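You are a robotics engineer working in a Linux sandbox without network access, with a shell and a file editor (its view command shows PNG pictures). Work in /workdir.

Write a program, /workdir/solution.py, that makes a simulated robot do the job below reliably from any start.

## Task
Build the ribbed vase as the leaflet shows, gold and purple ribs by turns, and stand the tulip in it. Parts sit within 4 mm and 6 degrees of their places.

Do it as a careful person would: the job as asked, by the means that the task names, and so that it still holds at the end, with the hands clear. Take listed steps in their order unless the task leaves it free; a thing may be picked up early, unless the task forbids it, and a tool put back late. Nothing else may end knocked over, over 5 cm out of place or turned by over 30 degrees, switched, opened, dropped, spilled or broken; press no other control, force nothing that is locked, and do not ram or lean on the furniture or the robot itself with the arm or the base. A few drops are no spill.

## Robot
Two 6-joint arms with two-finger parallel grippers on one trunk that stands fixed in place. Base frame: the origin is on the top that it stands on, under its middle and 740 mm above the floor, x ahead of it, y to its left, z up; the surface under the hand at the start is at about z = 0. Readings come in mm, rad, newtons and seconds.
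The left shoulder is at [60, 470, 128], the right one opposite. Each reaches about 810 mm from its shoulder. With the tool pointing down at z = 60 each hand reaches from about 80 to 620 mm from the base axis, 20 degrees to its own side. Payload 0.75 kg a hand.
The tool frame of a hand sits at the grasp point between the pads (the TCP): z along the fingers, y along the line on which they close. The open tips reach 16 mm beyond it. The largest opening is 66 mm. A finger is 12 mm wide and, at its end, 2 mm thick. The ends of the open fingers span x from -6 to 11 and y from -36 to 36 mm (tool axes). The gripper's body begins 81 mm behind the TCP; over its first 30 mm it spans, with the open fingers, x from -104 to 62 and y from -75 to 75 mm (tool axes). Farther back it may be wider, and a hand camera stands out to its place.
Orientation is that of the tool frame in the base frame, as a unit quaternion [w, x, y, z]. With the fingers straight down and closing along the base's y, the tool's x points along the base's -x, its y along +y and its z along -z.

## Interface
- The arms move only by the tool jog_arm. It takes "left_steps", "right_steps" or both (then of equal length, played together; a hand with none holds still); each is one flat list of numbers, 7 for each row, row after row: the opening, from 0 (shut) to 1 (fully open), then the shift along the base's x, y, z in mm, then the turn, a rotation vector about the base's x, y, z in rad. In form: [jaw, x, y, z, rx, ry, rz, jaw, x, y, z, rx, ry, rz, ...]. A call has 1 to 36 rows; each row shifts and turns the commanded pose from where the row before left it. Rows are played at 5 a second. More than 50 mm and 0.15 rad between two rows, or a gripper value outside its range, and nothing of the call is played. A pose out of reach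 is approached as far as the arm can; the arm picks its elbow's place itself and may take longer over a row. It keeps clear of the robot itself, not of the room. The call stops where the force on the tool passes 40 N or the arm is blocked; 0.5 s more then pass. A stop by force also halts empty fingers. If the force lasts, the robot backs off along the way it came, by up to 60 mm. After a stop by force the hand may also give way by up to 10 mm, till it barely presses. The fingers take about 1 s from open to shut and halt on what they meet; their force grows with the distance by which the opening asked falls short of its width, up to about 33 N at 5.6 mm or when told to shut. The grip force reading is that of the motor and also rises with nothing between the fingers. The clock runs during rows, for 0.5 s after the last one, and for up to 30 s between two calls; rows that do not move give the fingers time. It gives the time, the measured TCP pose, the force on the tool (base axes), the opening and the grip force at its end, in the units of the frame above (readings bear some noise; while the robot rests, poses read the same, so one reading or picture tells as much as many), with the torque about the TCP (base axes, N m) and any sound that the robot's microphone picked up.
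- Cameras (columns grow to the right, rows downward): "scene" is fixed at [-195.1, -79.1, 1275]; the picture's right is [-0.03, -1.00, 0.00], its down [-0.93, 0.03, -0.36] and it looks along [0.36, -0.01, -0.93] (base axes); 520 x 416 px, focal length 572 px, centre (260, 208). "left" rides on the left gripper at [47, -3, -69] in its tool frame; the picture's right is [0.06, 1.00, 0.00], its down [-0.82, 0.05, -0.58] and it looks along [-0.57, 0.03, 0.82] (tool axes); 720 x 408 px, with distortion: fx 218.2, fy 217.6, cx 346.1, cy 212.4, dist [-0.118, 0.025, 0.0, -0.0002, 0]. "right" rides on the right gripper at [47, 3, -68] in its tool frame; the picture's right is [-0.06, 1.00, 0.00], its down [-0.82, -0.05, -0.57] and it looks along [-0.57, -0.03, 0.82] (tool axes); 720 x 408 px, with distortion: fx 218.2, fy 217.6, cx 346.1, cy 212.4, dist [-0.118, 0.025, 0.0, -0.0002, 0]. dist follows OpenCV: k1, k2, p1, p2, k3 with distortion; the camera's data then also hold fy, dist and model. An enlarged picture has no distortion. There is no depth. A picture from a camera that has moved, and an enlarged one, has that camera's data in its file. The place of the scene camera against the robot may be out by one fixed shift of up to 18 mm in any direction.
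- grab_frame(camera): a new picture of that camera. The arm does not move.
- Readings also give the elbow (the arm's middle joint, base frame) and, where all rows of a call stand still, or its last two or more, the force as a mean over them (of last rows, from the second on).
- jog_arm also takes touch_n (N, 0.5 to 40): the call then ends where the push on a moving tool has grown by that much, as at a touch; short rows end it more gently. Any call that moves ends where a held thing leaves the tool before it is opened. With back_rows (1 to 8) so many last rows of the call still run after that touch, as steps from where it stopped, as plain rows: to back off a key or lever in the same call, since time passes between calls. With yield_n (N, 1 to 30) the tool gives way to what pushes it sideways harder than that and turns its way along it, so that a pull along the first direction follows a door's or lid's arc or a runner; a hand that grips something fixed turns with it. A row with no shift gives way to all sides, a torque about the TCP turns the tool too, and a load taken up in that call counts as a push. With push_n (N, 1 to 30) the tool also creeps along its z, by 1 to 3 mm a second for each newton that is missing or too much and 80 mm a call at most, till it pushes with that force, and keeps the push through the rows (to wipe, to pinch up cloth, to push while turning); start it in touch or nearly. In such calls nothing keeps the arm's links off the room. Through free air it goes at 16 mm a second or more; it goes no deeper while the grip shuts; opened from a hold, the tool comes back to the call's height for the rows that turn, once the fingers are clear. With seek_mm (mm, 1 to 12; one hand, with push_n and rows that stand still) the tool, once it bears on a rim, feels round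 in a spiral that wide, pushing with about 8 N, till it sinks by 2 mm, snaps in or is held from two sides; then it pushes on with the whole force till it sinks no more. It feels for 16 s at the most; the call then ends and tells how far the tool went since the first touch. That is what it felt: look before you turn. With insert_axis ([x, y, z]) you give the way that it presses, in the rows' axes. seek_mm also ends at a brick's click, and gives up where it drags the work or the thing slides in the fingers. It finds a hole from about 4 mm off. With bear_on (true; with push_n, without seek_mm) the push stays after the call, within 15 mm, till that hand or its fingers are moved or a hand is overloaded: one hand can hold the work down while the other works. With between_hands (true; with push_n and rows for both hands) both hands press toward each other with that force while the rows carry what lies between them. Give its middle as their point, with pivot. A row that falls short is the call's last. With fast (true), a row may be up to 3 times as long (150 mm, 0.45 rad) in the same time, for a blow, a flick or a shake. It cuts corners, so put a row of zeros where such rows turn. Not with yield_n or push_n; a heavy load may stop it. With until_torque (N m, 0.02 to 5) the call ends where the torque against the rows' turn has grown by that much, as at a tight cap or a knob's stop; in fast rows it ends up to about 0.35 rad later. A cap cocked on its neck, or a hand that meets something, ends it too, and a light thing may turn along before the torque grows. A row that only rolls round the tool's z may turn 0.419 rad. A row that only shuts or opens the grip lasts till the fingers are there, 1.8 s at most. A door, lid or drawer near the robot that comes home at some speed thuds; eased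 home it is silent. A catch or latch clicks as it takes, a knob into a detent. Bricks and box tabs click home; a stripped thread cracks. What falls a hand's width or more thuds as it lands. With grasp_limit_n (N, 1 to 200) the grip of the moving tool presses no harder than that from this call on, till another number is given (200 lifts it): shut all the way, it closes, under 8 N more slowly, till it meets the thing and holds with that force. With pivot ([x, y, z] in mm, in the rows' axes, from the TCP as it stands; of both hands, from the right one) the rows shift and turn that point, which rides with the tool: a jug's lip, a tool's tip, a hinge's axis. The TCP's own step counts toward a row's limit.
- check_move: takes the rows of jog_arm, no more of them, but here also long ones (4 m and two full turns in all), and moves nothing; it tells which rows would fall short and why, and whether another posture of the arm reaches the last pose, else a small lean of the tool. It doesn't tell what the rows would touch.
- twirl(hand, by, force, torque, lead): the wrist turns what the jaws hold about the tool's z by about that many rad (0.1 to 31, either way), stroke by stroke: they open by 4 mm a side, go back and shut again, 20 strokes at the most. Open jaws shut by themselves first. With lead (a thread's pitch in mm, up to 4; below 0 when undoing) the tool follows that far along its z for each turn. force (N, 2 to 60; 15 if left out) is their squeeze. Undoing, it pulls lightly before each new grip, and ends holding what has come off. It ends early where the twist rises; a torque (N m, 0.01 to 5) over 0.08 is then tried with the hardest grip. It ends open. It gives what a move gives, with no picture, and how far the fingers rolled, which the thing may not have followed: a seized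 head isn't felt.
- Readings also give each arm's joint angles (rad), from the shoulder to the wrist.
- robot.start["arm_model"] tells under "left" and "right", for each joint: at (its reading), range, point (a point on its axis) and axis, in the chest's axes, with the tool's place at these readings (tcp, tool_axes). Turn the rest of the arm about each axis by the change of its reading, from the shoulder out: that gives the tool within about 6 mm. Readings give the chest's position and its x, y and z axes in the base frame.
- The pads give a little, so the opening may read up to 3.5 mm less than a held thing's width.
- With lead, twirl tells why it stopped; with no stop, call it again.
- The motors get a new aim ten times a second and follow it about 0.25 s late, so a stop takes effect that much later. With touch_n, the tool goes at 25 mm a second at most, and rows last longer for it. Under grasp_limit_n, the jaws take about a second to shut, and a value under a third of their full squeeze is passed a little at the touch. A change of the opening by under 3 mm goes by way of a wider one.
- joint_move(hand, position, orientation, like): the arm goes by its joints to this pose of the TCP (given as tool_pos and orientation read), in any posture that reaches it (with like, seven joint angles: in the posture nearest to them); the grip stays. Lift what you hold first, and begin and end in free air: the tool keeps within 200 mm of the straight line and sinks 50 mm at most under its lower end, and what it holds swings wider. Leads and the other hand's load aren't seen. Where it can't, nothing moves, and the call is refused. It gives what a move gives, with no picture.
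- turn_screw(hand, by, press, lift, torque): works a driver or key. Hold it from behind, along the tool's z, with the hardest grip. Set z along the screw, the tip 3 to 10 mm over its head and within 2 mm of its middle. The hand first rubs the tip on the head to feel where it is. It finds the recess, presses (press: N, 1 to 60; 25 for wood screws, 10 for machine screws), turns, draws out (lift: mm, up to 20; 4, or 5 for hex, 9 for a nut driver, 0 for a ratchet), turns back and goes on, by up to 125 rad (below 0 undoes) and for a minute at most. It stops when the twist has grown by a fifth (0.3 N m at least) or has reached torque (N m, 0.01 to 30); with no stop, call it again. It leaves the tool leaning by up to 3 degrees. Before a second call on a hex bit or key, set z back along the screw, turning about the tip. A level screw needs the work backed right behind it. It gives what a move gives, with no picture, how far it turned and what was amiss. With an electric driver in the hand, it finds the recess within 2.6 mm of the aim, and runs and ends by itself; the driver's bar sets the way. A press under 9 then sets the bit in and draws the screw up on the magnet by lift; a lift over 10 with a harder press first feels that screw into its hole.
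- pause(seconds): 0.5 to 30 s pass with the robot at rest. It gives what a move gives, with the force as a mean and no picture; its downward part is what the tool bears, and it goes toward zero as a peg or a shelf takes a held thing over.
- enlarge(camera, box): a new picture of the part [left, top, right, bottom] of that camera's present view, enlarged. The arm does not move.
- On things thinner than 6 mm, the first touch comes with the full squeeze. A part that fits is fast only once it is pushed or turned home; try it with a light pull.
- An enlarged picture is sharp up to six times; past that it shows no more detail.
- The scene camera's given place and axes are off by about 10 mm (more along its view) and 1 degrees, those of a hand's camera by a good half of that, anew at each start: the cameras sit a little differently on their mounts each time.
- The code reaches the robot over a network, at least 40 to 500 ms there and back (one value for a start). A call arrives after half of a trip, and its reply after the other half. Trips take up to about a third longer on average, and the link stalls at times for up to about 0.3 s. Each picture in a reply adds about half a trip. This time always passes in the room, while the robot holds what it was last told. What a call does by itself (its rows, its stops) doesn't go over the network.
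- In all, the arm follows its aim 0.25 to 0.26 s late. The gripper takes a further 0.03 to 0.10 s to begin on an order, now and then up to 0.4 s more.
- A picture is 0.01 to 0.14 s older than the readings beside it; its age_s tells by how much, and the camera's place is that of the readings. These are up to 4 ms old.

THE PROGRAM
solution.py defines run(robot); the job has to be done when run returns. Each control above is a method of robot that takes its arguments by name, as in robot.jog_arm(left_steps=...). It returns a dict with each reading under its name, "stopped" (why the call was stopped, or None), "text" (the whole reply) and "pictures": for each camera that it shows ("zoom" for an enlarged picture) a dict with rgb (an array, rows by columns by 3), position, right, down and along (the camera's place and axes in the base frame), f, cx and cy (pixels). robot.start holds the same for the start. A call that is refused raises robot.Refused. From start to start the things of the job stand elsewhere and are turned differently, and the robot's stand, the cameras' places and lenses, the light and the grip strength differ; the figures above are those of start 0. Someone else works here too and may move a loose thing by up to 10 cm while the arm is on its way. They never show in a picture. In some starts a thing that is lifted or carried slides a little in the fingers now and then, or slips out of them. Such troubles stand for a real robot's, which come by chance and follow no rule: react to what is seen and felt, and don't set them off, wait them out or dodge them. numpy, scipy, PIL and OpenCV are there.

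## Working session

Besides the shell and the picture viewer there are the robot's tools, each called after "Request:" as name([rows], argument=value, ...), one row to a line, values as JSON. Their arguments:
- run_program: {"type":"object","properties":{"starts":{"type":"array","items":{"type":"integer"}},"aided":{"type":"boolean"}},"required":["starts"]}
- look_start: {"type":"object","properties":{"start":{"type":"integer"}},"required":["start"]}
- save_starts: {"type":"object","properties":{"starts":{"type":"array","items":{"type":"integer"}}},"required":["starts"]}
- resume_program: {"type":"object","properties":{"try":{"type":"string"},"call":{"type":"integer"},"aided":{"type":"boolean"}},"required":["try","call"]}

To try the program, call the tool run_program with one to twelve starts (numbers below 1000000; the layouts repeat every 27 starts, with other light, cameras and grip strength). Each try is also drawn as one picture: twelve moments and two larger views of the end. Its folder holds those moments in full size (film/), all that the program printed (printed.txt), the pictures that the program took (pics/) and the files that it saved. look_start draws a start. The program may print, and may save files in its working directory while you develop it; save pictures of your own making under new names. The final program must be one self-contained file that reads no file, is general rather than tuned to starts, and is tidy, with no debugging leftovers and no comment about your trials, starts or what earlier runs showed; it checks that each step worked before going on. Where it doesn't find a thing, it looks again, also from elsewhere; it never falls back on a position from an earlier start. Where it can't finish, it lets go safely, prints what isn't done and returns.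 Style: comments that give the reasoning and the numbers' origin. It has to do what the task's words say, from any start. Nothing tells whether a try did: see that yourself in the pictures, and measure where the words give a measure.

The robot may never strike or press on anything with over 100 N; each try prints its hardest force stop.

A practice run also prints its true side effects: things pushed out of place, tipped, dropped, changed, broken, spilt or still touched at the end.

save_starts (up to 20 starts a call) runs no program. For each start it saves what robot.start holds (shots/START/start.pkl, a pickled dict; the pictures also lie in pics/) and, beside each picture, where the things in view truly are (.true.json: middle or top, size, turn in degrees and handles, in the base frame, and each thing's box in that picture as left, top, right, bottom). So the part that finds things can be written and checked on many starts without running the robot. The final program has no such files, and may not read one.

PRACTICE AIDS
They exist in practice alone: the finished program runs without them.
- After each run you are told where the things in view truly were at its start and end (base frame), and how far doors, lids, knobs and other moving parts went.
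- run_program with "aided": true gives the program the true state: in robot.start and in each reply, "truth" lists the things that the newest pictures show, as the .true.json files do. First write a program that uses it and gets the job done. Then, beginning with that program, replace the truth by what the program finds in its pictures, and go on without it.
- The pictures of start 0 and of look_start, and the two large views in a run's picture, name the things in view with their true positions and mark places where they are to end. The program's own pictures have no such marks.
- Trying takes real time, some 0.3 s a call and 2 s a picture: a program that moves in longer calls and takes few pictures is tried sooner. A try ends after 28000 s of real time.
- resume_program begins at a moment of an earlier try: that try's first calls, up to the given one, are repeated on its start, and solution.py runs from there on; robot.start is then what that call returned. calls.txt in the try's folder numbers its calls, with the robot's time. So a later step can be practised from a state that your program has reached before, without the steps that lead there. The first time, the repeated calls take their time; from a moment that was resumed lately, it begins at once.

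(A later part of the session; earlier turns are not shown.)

Request:
run_program(starts=[2,6,11,14], aided=true)

```text
start 2: the program ran to its end; ended at 92 s after 56 calls; force stops 0; side effects: none; picture: runs/013_start2/film.png
truly, at the start (base frame, mm): gold vase rib middle [180.0, 85.0, 84.0], turned -180.0 degrees; purple vase rib middle [180.0, -185.0, 84.0], turned -180.0 degrees; gold vase rib middle [190.0, 140.0, 84.0], turned 0.0 degrees; purple vase rib middle [190.0, -240.0, 84.0], turned 0.0 degrees; gold vase rib middle [180.0, 195.0, 84.0], turned -180.0 degrees; purple vase rib middle [180.0, -295.0, 84.0], turned -180.0 degrees; teal vase tube middle [315.0, 100.0, 87.0], turned -90.0 degrees; gold vase collar middle [96.0, -304.0, 14.0], turned -170.0 degrees; red glitter tulip middle [358.0, -171.0, 19.0], turned -9.0 degrees; marble vase foot middle [215.0, -50.0, 19.0], turned -90.0 degrees; teal project board middle [240.0, -50.0, 22.0], turned -90.0 degrees; vase leaflet middle [510.0, -50.0, 133.0], turned -90.0 degrees
truly, at the end (base frame, mm): gold vase rib middle [180.0, 85.0, 84.0], turned -180.0 degrees; purple vase rib middle [180.0, -185.0, 84.0], turned -180.0 degrees; gold vase rib middle [190.0, 140.0, 84.0], turned 0.0 degrees; purple vase rib middle [190.0, -240.0, 84.0], turned 0.0 degrees; gold vase rib middle [180.0, 195.0, 84.0], turned -180.0 degrees; purple vase rib middle [180.0, -295.0, 84.0], turned -180.0 degrees; teal vase tube middle [315.0, 100.0, 87.0], turned -90.0 degrees; gold vase collar middle [96.0, -304.0, 14.0], turned -170.0 degrees; red glitter tulip middle [358.0, -171.0, 19.0], turned -9.0 degrees; marble vase foot middle [215.0, -50.0, 19.0], turned -90.0 degrees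; teal project board middle [240.0, -50.0, 22.0], turned -90.0 degrees; vase leaflet middle [510.0, -50.0, 133.0], turned -90.0 degrees
[ 1.2 -1.6  2.2] [ 1.9 -0.1  0.5] [-0.1  0.7  0.4] [ 1.3 -2.8  1.2] [-1.5  0.5  2.5] [ 1.2 -1.2 -1.8] [ 0.1 -0.9 -1.3]
[ 0.2 -3.2 -0.7] [ 1.6  1.6 -3.4] [-2.3 -0.5 -4.4] [ 1.5 -1.3  2. ] [-0.1  1.5  0.1] [-0.9  0.7  0. ] [-2.1  1.4  0.3]
[-0.6  0.5 -0.2] [ 3.6 -1.8  0.2] [-5.8  2.  -0.4] [4.4 0.8 0.8] [-3.5 -0.7  1.2] [ 2.7 -0.9 -0.3] [-2.2  0.2  0.7]
[-1.7  0.3 -0.6] [-1.2 -1.6 -5.6] [0.2 2.3 0.9] [ 1.7 -4.7  1.1] [-1.8  3.2 -1.7] [ 1.3 -0.9  1.1] [-0.8 -0.1  0.5]
[ 0.8  0.2 -0.1] [2.  0.8 1.2] [-0.9 -0.8 -0.1] [2.6 1.9 0.8] [-3.7 -2.9 -4.3] [ 0.8  1.  -0.4] [ 0.6 -1.3  1.8]
[0.8 3.4 0.7] [ 3.5 -1.6 -4.1] [-2.   0.9  2.8] [ 2.8 -3.1 -3.8] [-1.5 -0.3 -1.6] [ 2.   0.2 -1.8] [ 0.3 -0.3  1.2]
[ 1.3 -3.4 -2. ] [ 2.2  0.1 -4.6] [ 0.3 -0.8 -1.1] [-0.6  1.9 -2.6] [ 0.5 -1.7 -0.4] [-0.7  1.5 -3.5] [ 1.2 -2.2  1.5]
rms [1.  2.3 1.2] [2.4 1.3 3.4] [2.5 1.3 2.1] [2.4 2.6 2. ] [2.2 1.9 2.1] [1.5 1.  1.7] [1.3 1.1 1.2]
[-7.8, -10.7, -7.2] [-7.8, -11.4, -7.42] [0.18, -0.22, -0.03]
[-7.0, -9.0, -6.3] [-6.99, -10.3, -6.41] [0.15, -0.22, -0.06]
[-6.0, -9.8, -5.9] [-6.47, -9.43, -5.96] [0.15, -0.21, -0.02]
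[-5.0, -8.6, -5.9] [-5.5, -8.53, -5.42] [0.17, -0.16, 0.01]
[-6.1, -7.4, -4.7] [-5.18, -7.79, -4.78] [0.16, -0.18, -0.05]

start 6: the program ran to its end; ended at 88 s after 56 calls; force stops 0; side effects: none; picture: runs/013_start6/film.png
truly, at the start (base frame, mm): gold vase rib middle [230.0, 35.0, 84.0], turned -180.0 degrees; purple vase rib middle [230.0, -235.0, 84.0], turned -180.0 degrees; gold vase rib middle [240.0, 90.0, 84.0], turned 0.0 degrees; purple vase rib middle [240.0, -290.0, 84.0], turned 0.0 degrees; gold vase rib middle [230.0, 145.0, 84.0], turned -180.0 degrees; purple vase rib middle [230.0, -345.0, 84.0], turned -180.0 degrees; teal vase tube middle [365.0, 50.0, 87.0], turned -90.0 degrees; gold vase collar middle [376.0, -402.0, 15.0], turned 38.0 degrees; red glitter tulip middle [368.0, -175.0, 16.0], turned 118.0 degrees; marble vase foot middle [265.0, -100.0, 19.0], turned -90.0 degrees; teal project board middle [290.0, -100.0, 22.0], turned -90.0 degrees; vase leaflet middle [560.0, -100.0, 133.0], turned -90.0 degrees
truly, at the end (base frame, mm): gold vase rib middle [230.0, 35.0, 84.0], turned -180.0 degrees; purple vase rib middle [230.0, -235.0, 84.0], turned -180.0 degrees; gold vase rib middle [240.0, 90.0, 84.0], turned 0.0 degrees; purple vase rib middle [240.0, -290.0, 84.0], turned 0.0 degrees; gold vase rib middle [230.0, 145.0, 84.0], turned -180.0 degrees; purple vase rib middle [230.0, -345.0, 84.0], turned -180.0 degrees; teal vase tube middle [365.0, 50.0, 87.0], turned -90.0 degrees; gold vase collar middle [376.0, -402.0, 15.0], turned 38.0 degrees; red glitter tulip middle [368.0, -175.0, 16.0], turned 118.0 degrees; marble vase foot middle [265.0, -100.0, 19.0], turned -90.0 degrees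; teal project board middle [290.0, -100.0, 22.0], turned -90.0 degrees; vase leaflet middle [560.0, -100.0, 133.0], turned -90.0 degrees
[-1.8  0.6 -0.5] [ 0.1 -1.   3. ] [-1.2 -1.2  0.4] [0.5 2.2 0.4] [ 0.6  1.7 -2.7] [ 1.4 -1.6  1.4] [-0.3  1.8  1.8]
[-2.9 -1.3 -3.6] [ 1.1  1.6 -6.6] [-4.2 -0.1 -0.9] [ 2.  -0.7  4.2] [-1.1  1.9 -0.7] [ 1.5  0.4 -1. ] [-0.6  1.1  0.5]
[-0.9 -1.6 -0.2] [ 3.1 -1.7 -0.6] [-1.3  0.  -0.3] [ 1.7 -0.5  3.1] [-0.1  1.6 -1.8] [ 3.1 -1.1 -0.2] [-6.   3.8 -1.7]
[ 1.7 -3.6  0.2] [ 2.1 -2.1 -4.8] [ 0.6  0.8 -1.3] [-0.2 -0.1 -0.5] [1.5 1.1 0.1] [-3.7 -0.8  0.7] [ 2.7 -3.3  1. ]
[-1.2 -0.1  1.7] [ 1.3 -1.2  0.3] [-3.   1.5  0.6] [ 2.7 -1.2  0. ] [-0.9  0.   1.1] [ 1.2 -0.8 -2. ] [-4.   0.8  1.4]
[ 0.7  1.5 -1.1] [ 1.5 -1.1 -5.1] [0.2 0.6 4.5] [ 2.6 -2.  -4. ] [-2.6  2.1  2.2] [ 2.1 -0.4 -0.3] [-2.3  0.6  0.3]
[ 0.3 -3.2 -0.6] [-2.1  2.2 -4.1] [ 1.3 -2.6 -2.3] [-2.8 -0.1 -2.4] [ 3.8 -1.4 -1. ] [-1.4 -0.6  0.1] [ 1.2 -2.1  1.8]
rms [1.6 2.1 1.6] [1.8 1.6 4.1] [2.1 1.3 2. ] [2.  1.3 2.7] [1.9 1.5 1.6] [2.2 0.9 1.1] [3.1 2.2 1.3]
[-6.9, -10.1, -6.5] [-6.81, -10.01, -6.64] [0.22, -0.23, -0.03]
[-6.4, -9.7, -6.6] [-5.7, -8.98, -6.33] [0.19, -0.2, -0.02]
[-5.3, -8.3, -5.9] [-5.77, -8.56, -5.51] [0.17, -0.17, -0.09]
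[-5.1, -6.8, -4.9] [-5.17, -7.88, -5.11] [0.16, -0.18, 0.0]
[-4.5, -7.8, -4.2] [-4.71, -7.32, -4.6] [0.15, -0.19, -0.03]

start 11: the program ran to its end; ended at 97 s after 56 calls; force stops 0; side effects: none; picture: runs/013_start11/film.png
truly, at the start (base frame, mm): gold vase rib middle [180.0, 85.0, 84.0], turned -180.0 degrees; purple vase rib middle [180.0, -185.0, 84.0], turned -180.0 degrees; gold vase rib middle [190.0, 140.0, 84.0], turned 0.0 degrees; purple vase rib middle [190.0, -240.0, 84.0], turned 0.0 degrees; gold vase rib middle [180.0, 195.0, 84.0], turned -180.0 degrees; purple vase rib middle [180.0, -295.0, 84.0], turned -180.0 degrees; teal vase tube middle [315.0, 100.0, 87.0], turned -90.0 degrees; gold vase collar middle [349.0, -273.0, 15.0], turned -172.0 degrees; red glitter tulip middle [367.0, -123.0, 15.0], turned -158.0 degrees; vase leaflet middle [510.0, -50.0, 133.0], turned -90.0 degrees; marble vase foot middle [215.0, -50.0, 19.0], turned -90.0 degrees; teal project board middle [240.0, -50.0, 22.0], turned -90.0 degrees
truly, at the end (base frame, mm): gold vase rib middle [180.0, 85.0, 84.0], turned -180.0 degrees; purple vase rib middle [180.0, -185.0, 84.0], turned -180.0 degrees; gold vase rib middle [190.0, 140.0, 84.0], turned 0.0 degrees; purple vase rib middle [190.0, -240.0, 84.0], turned 0.0 degrees; gold vase rib middle [180.0, 195.0, 84.0], turned -180.0 degrees; purple vase rib middle [180.0, -295.0, 84.0], turned -180.0 degrees; teal vase tube middle [315.0, 100.0, 87.0], turned -90.0 degrees; gold vase collar middle [349.0, -273.0, 15.0], turned -172.0 degrees; red glitter tulip middle [367.0, -123.0, 15.0], turned -158.0 degrees; marble vase foot middle [215.0, -50.0, 19.0], turned -90.0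 degrees; teal project board middle [240.0, -50.0, 22.0], turned -90.0 degrees; vase leaflet middle [510.0, -50.0, 133.0], turned -90.0 degrees
[-7.   2.   1.2] [ 1.3 -1.3  0.9] [ 0.  -0.8  1.4] [1.4 1.2 0. ] [-1.7  0.9 -2.6] [ 0.9 -2.  -1.5] [1.3 0.7 2. ]
[-2.2 -1.7 -1.3] [ 3.2 -0.5 -3.9] [-0.9  0.8  2.4] [-0.6 -1.1 -0.6] [1.1 2.1 2.2] [ 2.8 -0.7 -3.2] [-2.5  0.1  3.5]
[-0.2 -0.3 -1.5] [ 1.5  0.1 -1.1] [-3.4 -1.  -0.5] [3.7 0.5 1.1] [-3.6  0.3 -0.1] [1.8 1.1 0. ] [-1.  -2.4  0.5]
[-1.2 -0.3 -1. ] [-2.1  0.7 -4.6] [-1.   0.2 -3.6] [ 1.  -2.5 -0. ] [-1.8  1.2 -1.1] [ 0.3  0.6 -0.7] [-0.3 -1.4  0.1]
[-0.2 -0.2 -0.6] [ 1.8 -1.9  0.4] [-1.5  0.1 -0.4] [ 1.3 -1.9  0.4] [-2.2  0.8 -3.4] [ 0.7 -0.7 -1.2] [-0.8  0.1  2.9]
[-1.5  4.7  2.2] [ 2.7 -3.  -5.4] [0.1 0.3 2.3] [ 2.8  0.2 -2.3] [-2.   1.1  2.7] [ 1.8 -1.7 -1.1] [-1.   1.4  1.1]
[ 1.7 -0.9  0.6] [ 1.9 -1.6 -5. ] [ 1.5 -0.  -3.5] [-2.8  0.4 -0.3] [ 3.  -1.7 -2.5] [ 2.4 -1.8 -1.9] [ 1.1 -1.8  2.3]
rms [2.9 2.1 1.3] [2.1 1.6 3.7] [1.6 0.6 2.3] [2.2 1.3 1. ] [2.3 1.3 2.3] [1.8 1.4 1.7] [1.3 1.4 2.1]
[-4.3, -7.2, -5.5] [-3.94, -7.5, -5.56] [0.25, -0.06, -0.02]
[-4.4, -6.5, -4.4] [-3.6, -6.76, -4.59] [0.24, -0.07, 0.02]
[-3.4, -5.7, -3.5] [-3.5, -6.03, -4.14] [0.26, -0.05, -0.02]
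[-3.2, -5.8, -3.9] [-2.75, -5.53, -3.91] [0.24, -0.08, -0.03]
[-1.9, -4.3, -2.7] [-2.6, -5.24, -3.43] [0.21, -0.04, 0.0]

start 14: the program ran to its end; ended at 90 s after 56 calls; force stops 0; side effects: none; picture: runs/013_start14/film.png
truly, at the start (base frame, mm): gold vase rib middle [230.0, 35.0, 84.0], turned 180.0 degrees; purple vase rib middle [230.0, -235.0, 84.0], turned -179.0 degrees; gold vase rib middle [240.0, 90.0, 84.0], turned 0.0 degrees; purple vase rib middle [240.0, -290.0, 84.0], turned 0.0 degrees; gold vase rib middle [230.0, 145.0, 84.0], turned 180.0 degrees; purple vase rib middle [230.0, -345.0, 84.0], turned 180.0 degrees; teal vase tube middle [365.0, 50.0, 87.0], turned -90.0 degrees; gold vase collar middle [348.0, -409.0, 15.0], turned -89.0 degrees; red glitter tulip middle [319.0, -210.0, 28.0], turned 121.0 degrees; marble vase foot middle [265.0, -100.0, 19.0], turned -90.0 degrees; teal project board middle [290.0, -100.0, 22.0], turned -90.0 degrees; vase leaflet middle [553.0, -135.0, 133.0], turned -89.0 degrees
truly, at the end (base frame, mm): gold vase rib middle [230.0, 35.0, 84.0], turned 180.0 degrees; purple vase rib middle [230.0, -235.0, 84.0], turned -179.0 degrees; gold vase rib middle [240.0, 90.0, 84.0], turned 0.0 degrees; purple vase rib middle [240.0, -290.0, 84.0], turned 0.0 degrees; gold vase rib middle [230.0, 145.0, 84.0], turned 180.0 degrees; purple vase rib middle [230.0, -345.0, 84.0], turned 180.0 degrees; teal vase tube middle [365.0, 50.0, 87.0], turned -90.0 degrees; gold vase collar middle [348.0, -409.0, 15.0], turned -89.0 degrees; red glitter tulip middle [319.0, -210.0, 28.0], turned 121.0 degrees; marble vase foot middle [265.0, -100.0, 19.0], turned -90.0 degrees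; teal project board middle [290.0, -100.0, 22.0], turned -90.0 degrees; vase leaflet middle [553.0, -135.0, 133.0], turned -89.0 degrees
[-5.5  0.8  2.1] [ 2.4 -0.7 -0.2] [-1.4 -4.  -1.4] [-0.5  1.  -0.8] [ 2.  -2.   1.5] [-2.5  2.8  0.1] [ 2.4 -2.5  1. ]
[-0.4 -2.4 -3.1] [ 3.6 -1.6 -6.4] [ 1.6 -0.3 -2.1] [-4.1  1.7 -0.5] [ 0.8 -1.6  1.2] [ 3.3 -2.4  2.7] [ 3.2 -2.6  4.2]
[-1.1 -0.3  1.9] [ 3.1 -0.9 -1.1] [-1.   0.8  1.9] [ 1.1 -0.7 -0.7] [-2.   1.3  1. ] [ 1.6 -0.5 -2. ] [-1.5 -0.4  0.9]
[-1.6  2.6 -2.6] [ 0.1 -1.5 -2.7] [0.2 2.6 1.1] [-1.6 -1.6 -1. ] [-1.1  2.7  1.4] [ 0.1 -0.6 -2.7] [ 0.6 -1.2  2. ]
[-0.3  1.2  1.8] [ 2.6 -0.3  1.2] [-4.9  0.3 -0.4] [ 3.1  0.2 -0.8] [-2.2 -0.6 -1.3] [0.6 1.8 1.8] [-1.2  0.3  0.4]
[ 2.2  1.  -1.3] [ 5.3 -3.1 -3.3] [-5.5  2.5  1.4] [ 4.8 -2.9 -2.1] [-1.6  0.6  1.1] [ 1.  -0.2 -2.1] [-1.6  1.1  1. ]
[-0.9 -0.7 -0.6] [-2.2  1.5 -4.7] [ 2.9 -2.9  1. ] [-2.9  0.3 -1. ] [2.6 0.6 1.7] [-2.3  0.6 -3. ] [ 1.6 -3.4  0.4]
rms [2.4 1.5 2.1] [3.1 1.6 3.5] [3.1 2.3 1.4] [3.  1.5 1.1] [1.9 1.5 1.3] [1.9 1.6 2.2] [1.9 2.  1.9]
[-5.8, -10.9, -6.8] [-6.17, -10.32, -6.63] [0.24, -0.04, 0.0]
[-5.4, -8.4, -5.1] [-5.45, -9.23, -6.15] [0.22, -0.04, 0.02]
[-5.0, -7.9, -5.3] [-5.3, -8.51, -5.19] [0.15, -0.04, 0.01]
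[-4.3, -7.3, -4.4] [-4.41, -8.02, -4.57] [0.23, -0.09, 0.0]
[-4.0, -6.5, -3.4] [-4.37, -7.14, -4.38] [0.19, -0.04, 0.03]
```

```bash
cd /workdir; ls -la --time-style=full-iso runs/013*/log.pkl
```

```text
-rw-r--r-- 1 agent agent 229112 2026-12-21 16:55:57.022308013 +0000 runs/013_start11/log.pkl
-rw-r--r-- 1 agent agent 229416 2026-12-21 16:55:53.972282092 +0000 runs/013_start14/log.pkl
-rw-r--r-- 1 agent agent 229163 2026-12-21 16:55:52.955380393 +0000 runs/013_start2/log.pkl
-rw-r--r-- 1 agent agent 228893 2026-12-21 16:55:50.886850889 +0000 runs/013_start6/log.pkl
```

```bash
cd /workdir; ls; ls src dev runs; wc -l src/* dev/*; cat src/a_base.py
```

```text
__pycache__
dev
pics
runs
shots
solution.py
src
start0
dev:
build.sh
env.py
kin.py
layouts.py
mont.py
p0.py
p1.py
p2.py
p3.py
p4.py
p5.py
probe_base.py
replay.py
tail.py
v0.py
v1.py

runs:
003_start3
004_start3
005_start3
006_start11
006_start2
006_start6
007_start2
008_start2
009_start2
010_start2
011_start2
012_start2
013_start11
013_start14
013_start2
013_start6

src:
a_base.py
b_arm.py
  287 src/a_base.py
  326 src/b_arm.py
    3 dev/build.sh
   26 dev/env.py
   27 dev/kin.py
   18 dev/layouts.py
   12 dev/mont.py
    8 dev/p0.py
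   85 dev/p1.py
   24 dev/p2.py
   52 dev/p3.py
   23 dev/p4.py
   20 dev/p5.py
   36 dev/probe_base.py
   21 dev/replay.py
   20 dev/tail.py
   37 dev/v0.py
  106 dev/v1.py
 1131 total
"""Build the ribbed vase and stand the tulip in it."""
import itertools
import math

import cv2
import numpy as np
from scipy import ndimage as ndi
from scipy.optimize import least_squares
from scipy.spatial.transform import Rotation

BOARD_Z = 8.0
BOARD_BOX = (-115.0, 165.0, -320.0, 320.0)
PITCH = 20.0
GRID_ORIGIN = np.array([5.0, 0.0])
FOOT_R, FOOT_TOP = 64.0, 30.0
EX, EY, EZ = np.eye(3)
DOWN = np.diag([-1.0, 1.0, -1.0])


class Trouble(Exception):
    """A step that cannot be finished."""


# ---------------------------------------------------------------- geometry

def vec(*parts):
    return np.hstack(parts).astype(float)


def unit(a):
    return a / np.maximum(np.linalg.norm(a, axis=-1, keepdims=True), 1e-12)


def norm(a):
    return float(np.linalg.norm(a))


def turn(w):
    return cv2.Rodrigues(np.asarray(w, float))[0]


def rotvec(R):
    return Rotation.from_matrix(R).as_rotvec()


def about(axis, degrees):
    return turn(axis * math.radians(degrees))


def heading(degrees):
    return vec(math.cos(math.radians(degrees)), math.sin(math.radians(degrees)), 0)


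def wrap(angle, period=2 * math.pi):
    return (angle + period / 2) % period - period / 2


class Pose:
    """A rigid frame: its origin p and its axes, the columns of R."""

    def __init__(self, p=(0, 0, 0), R=np.eye(3)):
        self.p, self.R = np.array(p, float), np.array(R, float)

    def __matmul__(self, other):
        return Pose(self.p + self.R @ other.p, self.R @ other.R)

    def __call__(self, points):
        return np.asarray(points, float) @ self.R.T + self.p

    def inv(self):
        return Pose(-self.R.T @ self.p, self.R.T)

    def shifted(self, *d):
        return Pose(self.p + vec(*d), self.R)

    def nudged(self, step):
        """Shifted by step[:3] and turned about its own origin by step[3:]."""
        return Pose(self.p + step[:3], turn(step[3:]) @ self.R)

    def to(self, other):
        """The step that nudges this frame onto the other."""
        return vec(other.p - self.p, rotvec(other.R @ self.R.T))


# ----------------------------------------------------------------- cameras

class View:
    """A picture, its lens, and the pose from which it was taken."""

    def __init__(self, pic):
        self.rgb = np.asarray(pic["rgb"])
        self.size = np.array(self.rgb.shape[1::-1])
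        self.f = vec(pic["f"], pic.get("fy", pic["f"]))
        # The given centre counts from the pixels' edges, arrays from their middles.
        self.centre = vec(pic["cx"], pic["cy"]) - 0.5
        self.dist = np.zeros(4) if pic.get("dist") is None else np.array(pic["dist"])[:4]
        u, _, vt = np.linalg.svd(np.array([pic["right"], pic["down"], pic["along"]], float).T)
        self.read = Pose(pic["position"], u @ vt)
        self.pose = self.read
        self.tool = None

    def _distort(self, xy):
        k1, k2, p1, p2 = self.dist
        x, y = xy[..., 0], xy[..., 1]
        r2 = x * x + y * y
        gain = 1 + k1 * r2 + k2 * r2 * r2
        return np.stack([x * gain + 2 * p1 * x * y + p2 * (r2 + 2 * x * x),
                         y * gain + 2 * p2 * x * y + p1 * (r2 + 2 * y * y)], -1)

    def pixels(self, points, pose=None):
        c = (pose or self.pose).inv()(points)
        return self._distort(c[..., :2] / np.maximum(c[..., 2:], 1.0)) * self.f + self.centre

    def sights(self, uv):
        """Unit lines of sight through these pixels, in the camera's own axes."""
        seen = (np.asarray(uv, float) - self.centre) / self.f
        xy = seen.copy()
        for _ in range(12):
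            xy += 0.8 * (seen - self._distort(xy))
        return unit(np.concatenate([xy, np.ones_like(xy[..., :1])], -1))

    def rays(self, uv):
        return self.sights(uv) @ self.pose.R.T

    def on_level(self, uv, z):
        rays = self.rays(uv)
        return self.pose.p + rays * ((z - self.pose.p[2]) / np.minimum(rays[..., 2:], -1e-3))

    def shows(self, uv, margin=2):
        return np.all((uv >= margin) & (uv <= self.size - 1 - margin), -1)

    def log_colours(self, blur):
        """Logarithms turn the light's strength and cast into mere offsets."""
        return np.log(cv2.GaussianBlur(self.rgb.astype(np.float32), (0, 0), blur) + 6)


def sample(image, uv):
    """Bilinear values of an image at pixel places of any shape."""
    flat = np.clip(uv.reshape(-1, 2), -1e4, 1e4)[:, ::-1].T
    if image.ndim == 2:
        return ndi.map_coordinates(image, flat, order=1, mode="nearest").reshape(uv.shape[:-1])
    return np.stack([sample(image[..., c], uv) for c in range(image.shape[2])], -1)


# ------------------------------------------- the camera's place over the mat

def mat_mask(view):
    """The pixels that have the mat's teal, judged against this picture's own teal."""
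    g = view.log_colours(1.0)
    green, blue, light = g[..., 1] - g[..., 0], g[..., 2] - g[..., 1], g.mean(2)
    seed = (green > 0.12) & (abs(blue) < 0.3) & (light > 3.1) & (light < 5.0)
    if seed.sum() < 300:
        return np.zeros(seed.shape, bool)
    green0 = np.percentile(green[seed], 65)
    seed &= green > 0.7 * green0
    blue0, light0 = np.median(blue[seed]), np.median(light[seed])
    return ((green > 0.55 * green0) & (abs(blue - blue0) < 0.14)
            & (light > light0 - 0.9) & (light < light0 + 0.6))


def grid_points(view, mat, sigma):
    """Points on the mat's pale lines: pixel places, directions and weights."""
    g = np.log(view.rgb.astype(np.float32).mean(2) + 6)
    gx, gy, xx, xy, yy = (ndi.gaussian_filter(g, sigma, order=o)
                          for o in ((0, 1), (1, 0), (0, 2), (1, 1), (2, 0)))
    spread = np.hypot((xx - yy) / 2, xy)
    across, along = (xx + yy) / 2 - spread, (xx + yy) / 2 + spread
    angle = 0.5 * np.arctan2(-2 * xy, yy - xx)
    nx, ny = np.cos(angle), np.sin(angle)
    crest = -(gx * nx + gy * ny) / np.minimum(across, -1e-9)
    dx, dy, strength = crest * nx, crest * ny, -across * sigma ** 2
    ok = (ndi.binary_erosion(mat, iterations=int(2 * sigma + 0.5)) & (abs(dx) <= 0.5) & (abs(dy) <= 0.5)
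          & (abs(along) < 0.5 * abs(across)) & (strength > 0.006))
    # Grain makes crests too, but only a line's neighbours share its direction.
    w = np.where(ok, strength, 0)
    c2, s2, total = (ndi.gaussian_filter(w * k, 2 * sigma) for k in (np.cos(2 * angle), np.sin(2 * angle), 1))
    smooth = 0.5 * np.arctan2(s2, c2)
    ok &= (np.hypot(c2, s2) > 0.6 * total) & (np.cos(2 * (smooth - angle)) > 0.6)
    rows, cols = np.nonzero(ok)
    best = np.argsort(-strength[ok])[:5000]
    uv = np.stack([cols + dx[ok], rows + dy[ok]], 1)[best]
    tangent = np.stack([-np.sin(smooth[ok]), np.cos(smooth[ok])], 1)[best]
    weight = strength[ok][best]
    return uv, tangent, np.minimum(weight / np.percentile(weight, 70), 1) if len(weight) else weight


def square_to_grid(R, sights, normals, weight):
    """Turn the camera till the lines run along the board's axes, wherever they lie.

    Gives the new axes, which coordinate each point's line fixes, and which points agree."""
    index = np.arange(len(sights))
    for width in (0.2, 0.15, 0.1, 0.07, 0.05, 0.04, 0.04):
        n = normals @ R.T
        scale = np.sqrt(np.maximum(1 - (sights @ R.T)[:, :2] ** 2, 0.05))
        axis = np.argmin(abs(n[:, :2] / scale), 1)
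        miss = (n[:, :2] / scale)[index, axis]
        J = np.cross(n, np.eye(3)[axis]) / scale[index, axis][:, None]
        Jw = J.T * (weight / (1 + (miss / width) ** 2) ** 2)
        R = turn(-np.linalg.solve(Jw @ J + 0.3 * np.eye(3), Jw @ miss)) @ R
    return R, 1 - axis, (abs(miss) < 0.2) & ((sights @ R.T)[:, 2] < -0.25)


def fit_grid(pose, sights, coord, weight, apart, focal):
    """Pull the points onto their nearest lines, on a patch that grows from one spot."""
    index = np.arange(len(sights))
    for width, reach in ((2, 50), (1.5, 60), (1.5, 80), (1, 110), (1, 150), (1, 220),
                         (1, 400), (0.7, 2000), (0.5, 2000), (0.5, 2000)):
        rays = sights @ pose.R.T
        length = (pose.p[2] - BOARD_Z) / np.maximum(-rays[:, 2], 0.05)
        off = wrap(pose.p[coord] + rays[index, coord] * length - GRID_ORIGIN[coord], PITCH)
        slope = np.eye(3)[coord]
        slope[:, 2] = rays[index, coord] / np.maximum(-rays[:, 2], 0.05)
        per_mm = focal / (length * np.linalg.norm(slope, axis=1))
        miss = off * per_mm
        J = np.hstack([slope, np.cross(rays * length[:, None], slope)]) * per_mm[:, None]
        Jw = J.T * (weight / (1 + (miss / width) ** 2) ** 2 * (PITCH * per_mm > 4) * (apart < reach))
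        info = Jw @ J
        pose = pose.nudged(-np.linalg.solve(info + np.diag([1e-2] * 3 + [3e3] * 3), Jw @ miss))
    return float(weight @ (abs(miss) < 0.5) / weight.sum()), pose, info


def misplaced_teal(view, mat, pose, shifts):
    """For each shift of the camera, the share of teal that would lie where no mat can show."""
    rows, cols = np.nonzero(ndi.binary_erosion(mat, iterations=2)[::3, ::3])
    step = max(1, len(rows) // 2500)
    rays = view.sights(3.0 * np.stack([cols, rows], 1)[::step]) @ pose.R.T
    rays = rays[rays[:, 2] < -0.15]
    eye = (pose.p + shifts)[:, None]
    low, high = (eye[..., :2] + rays[:, :2] * ((z - eye[..., 2:]) / rays[:, 2:]) for z in (BOARD_Z, FOOT_TOP))
    x, y = low[..., 0], low[..., 1]
    x0, x1, y0, y1 = BOARD_BOX
    wrong = (x < x0 - 2) | (x > x1 + 2) | (y < y0 - 2) | (y > y1 + 2)
    wrong |= (abs(x + 30) < 17) & (abs(abs(y) - 190) < 66)
    wrong |= ((abs(x - 100) < 18) & (abs(y - 150) < 18)) | ((abs(x - 95) < 15) & (abs(y + 140) < 15))
    wrong |= np.minimum(np.hypot(x, y), np.linalg.norm(high, axis=-1)) < FOOT_R - 2
    return wrong.mean(1)


def locate_camera(view, guess, cells):
    """The camera's true pose over the mat and that pose's covariance, or None.

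    The grid gives the pose but for whole squares; `cells` is how many squares the guess
    may be out, which the outlines of the mat and of the things on it then settle."""
    mat = mat_mask(view)
    height = guess.p[2] - BOARD_Z
    sigma = float(np.clip(0.4 * view.f[0] / max(height, 50), 1, 3))
    uv, tangent, weight = grid_points(view, mat, sigma)
    if len(uv) < 150:
        return None
    sights = view.sights(uv)
    R, coord, keep = square_to_grid(guess.R, sights, unit(np.cross(sights, view.sights(uv + tangent))), weight)
    if min((keep & (coord == 0)).sum(), (keep & (coord == 1)).sum()) < 50:
        return None
    sights, coord, weight = sights[keep], coord[keep], weight[keep]
    rays = sights @ R.T
    flat = rays[:, :2] / -rays[:, 2:]
    own = flat[np.arange(len(flat)), coord]
    spots = flat[::max(1, len(flat) // 40)]
    near = np.exp(-((spots[:, None] - flat) ** 2).sum(2) * (height / 70) ** 2) * weight * rays[:, 2] ** 2
    order = np.argsort(-np.minimum(near[:, coord == 0].sum(1), near[:, coord == 1].sum(1)))
    best = (0.0, None, None)
    for spot in order[:25:5]:
        # Round one spot, the lines' spacing gives the height and their phase the place.
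        heights = height + np.arange(-30.0, 31.0)
        waves = np.exp(2j * np.pi / PITCH * np.outer(heights, own)) * near[spot]
        sums = np.stack([waves[:, coord == k].sum(1) for k in (0, 1)], 1)
        k = np.argmax(abs(sums).sum(1))
        xy = guess.p[:2] + wrap(GRID_ORIGIN - np.angle(sums[k]) * PITCH / (2 * np.pi) - guess.p[:2], PITCH)
        apart = np.linalg.norm(flat - spots[spot], axis=1) * height
        fit = fit_grid(Pose(vec(xy, heights[k] + BOARD_Z), R), sights, coord, weight, apart, view.f[0] / sigma)
        best = max(best, fit, key=lambda f: f[0])
        if best[0] > 0.85:
            break
    share, pose, info = best
    if share < 0.75:
        return None
    pose = pose.shifted(np.round((guess.p - pose.p)[:2] / PITCH) * PITCH, 0)
    if cells:
        span = range(-cells, cells + 1)
        shifts = PITCH * np.array([(i, j, 0) for i in span for j in span])
        wrong = misplaced_teal(view, mat, pose, shifts)
        first, second = np.argsort(wrong)[:2]
        if wrong[second] - wrong[first] < 0.008:
            return None
        pose = pose.shifted(shifts[first])
    # Neighbouring points share their errors, so each counts as good to 0.6 px only.
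    return pose, 0.36 * np.linalg.inv(info + 1e-6 * np.eye(6))
```

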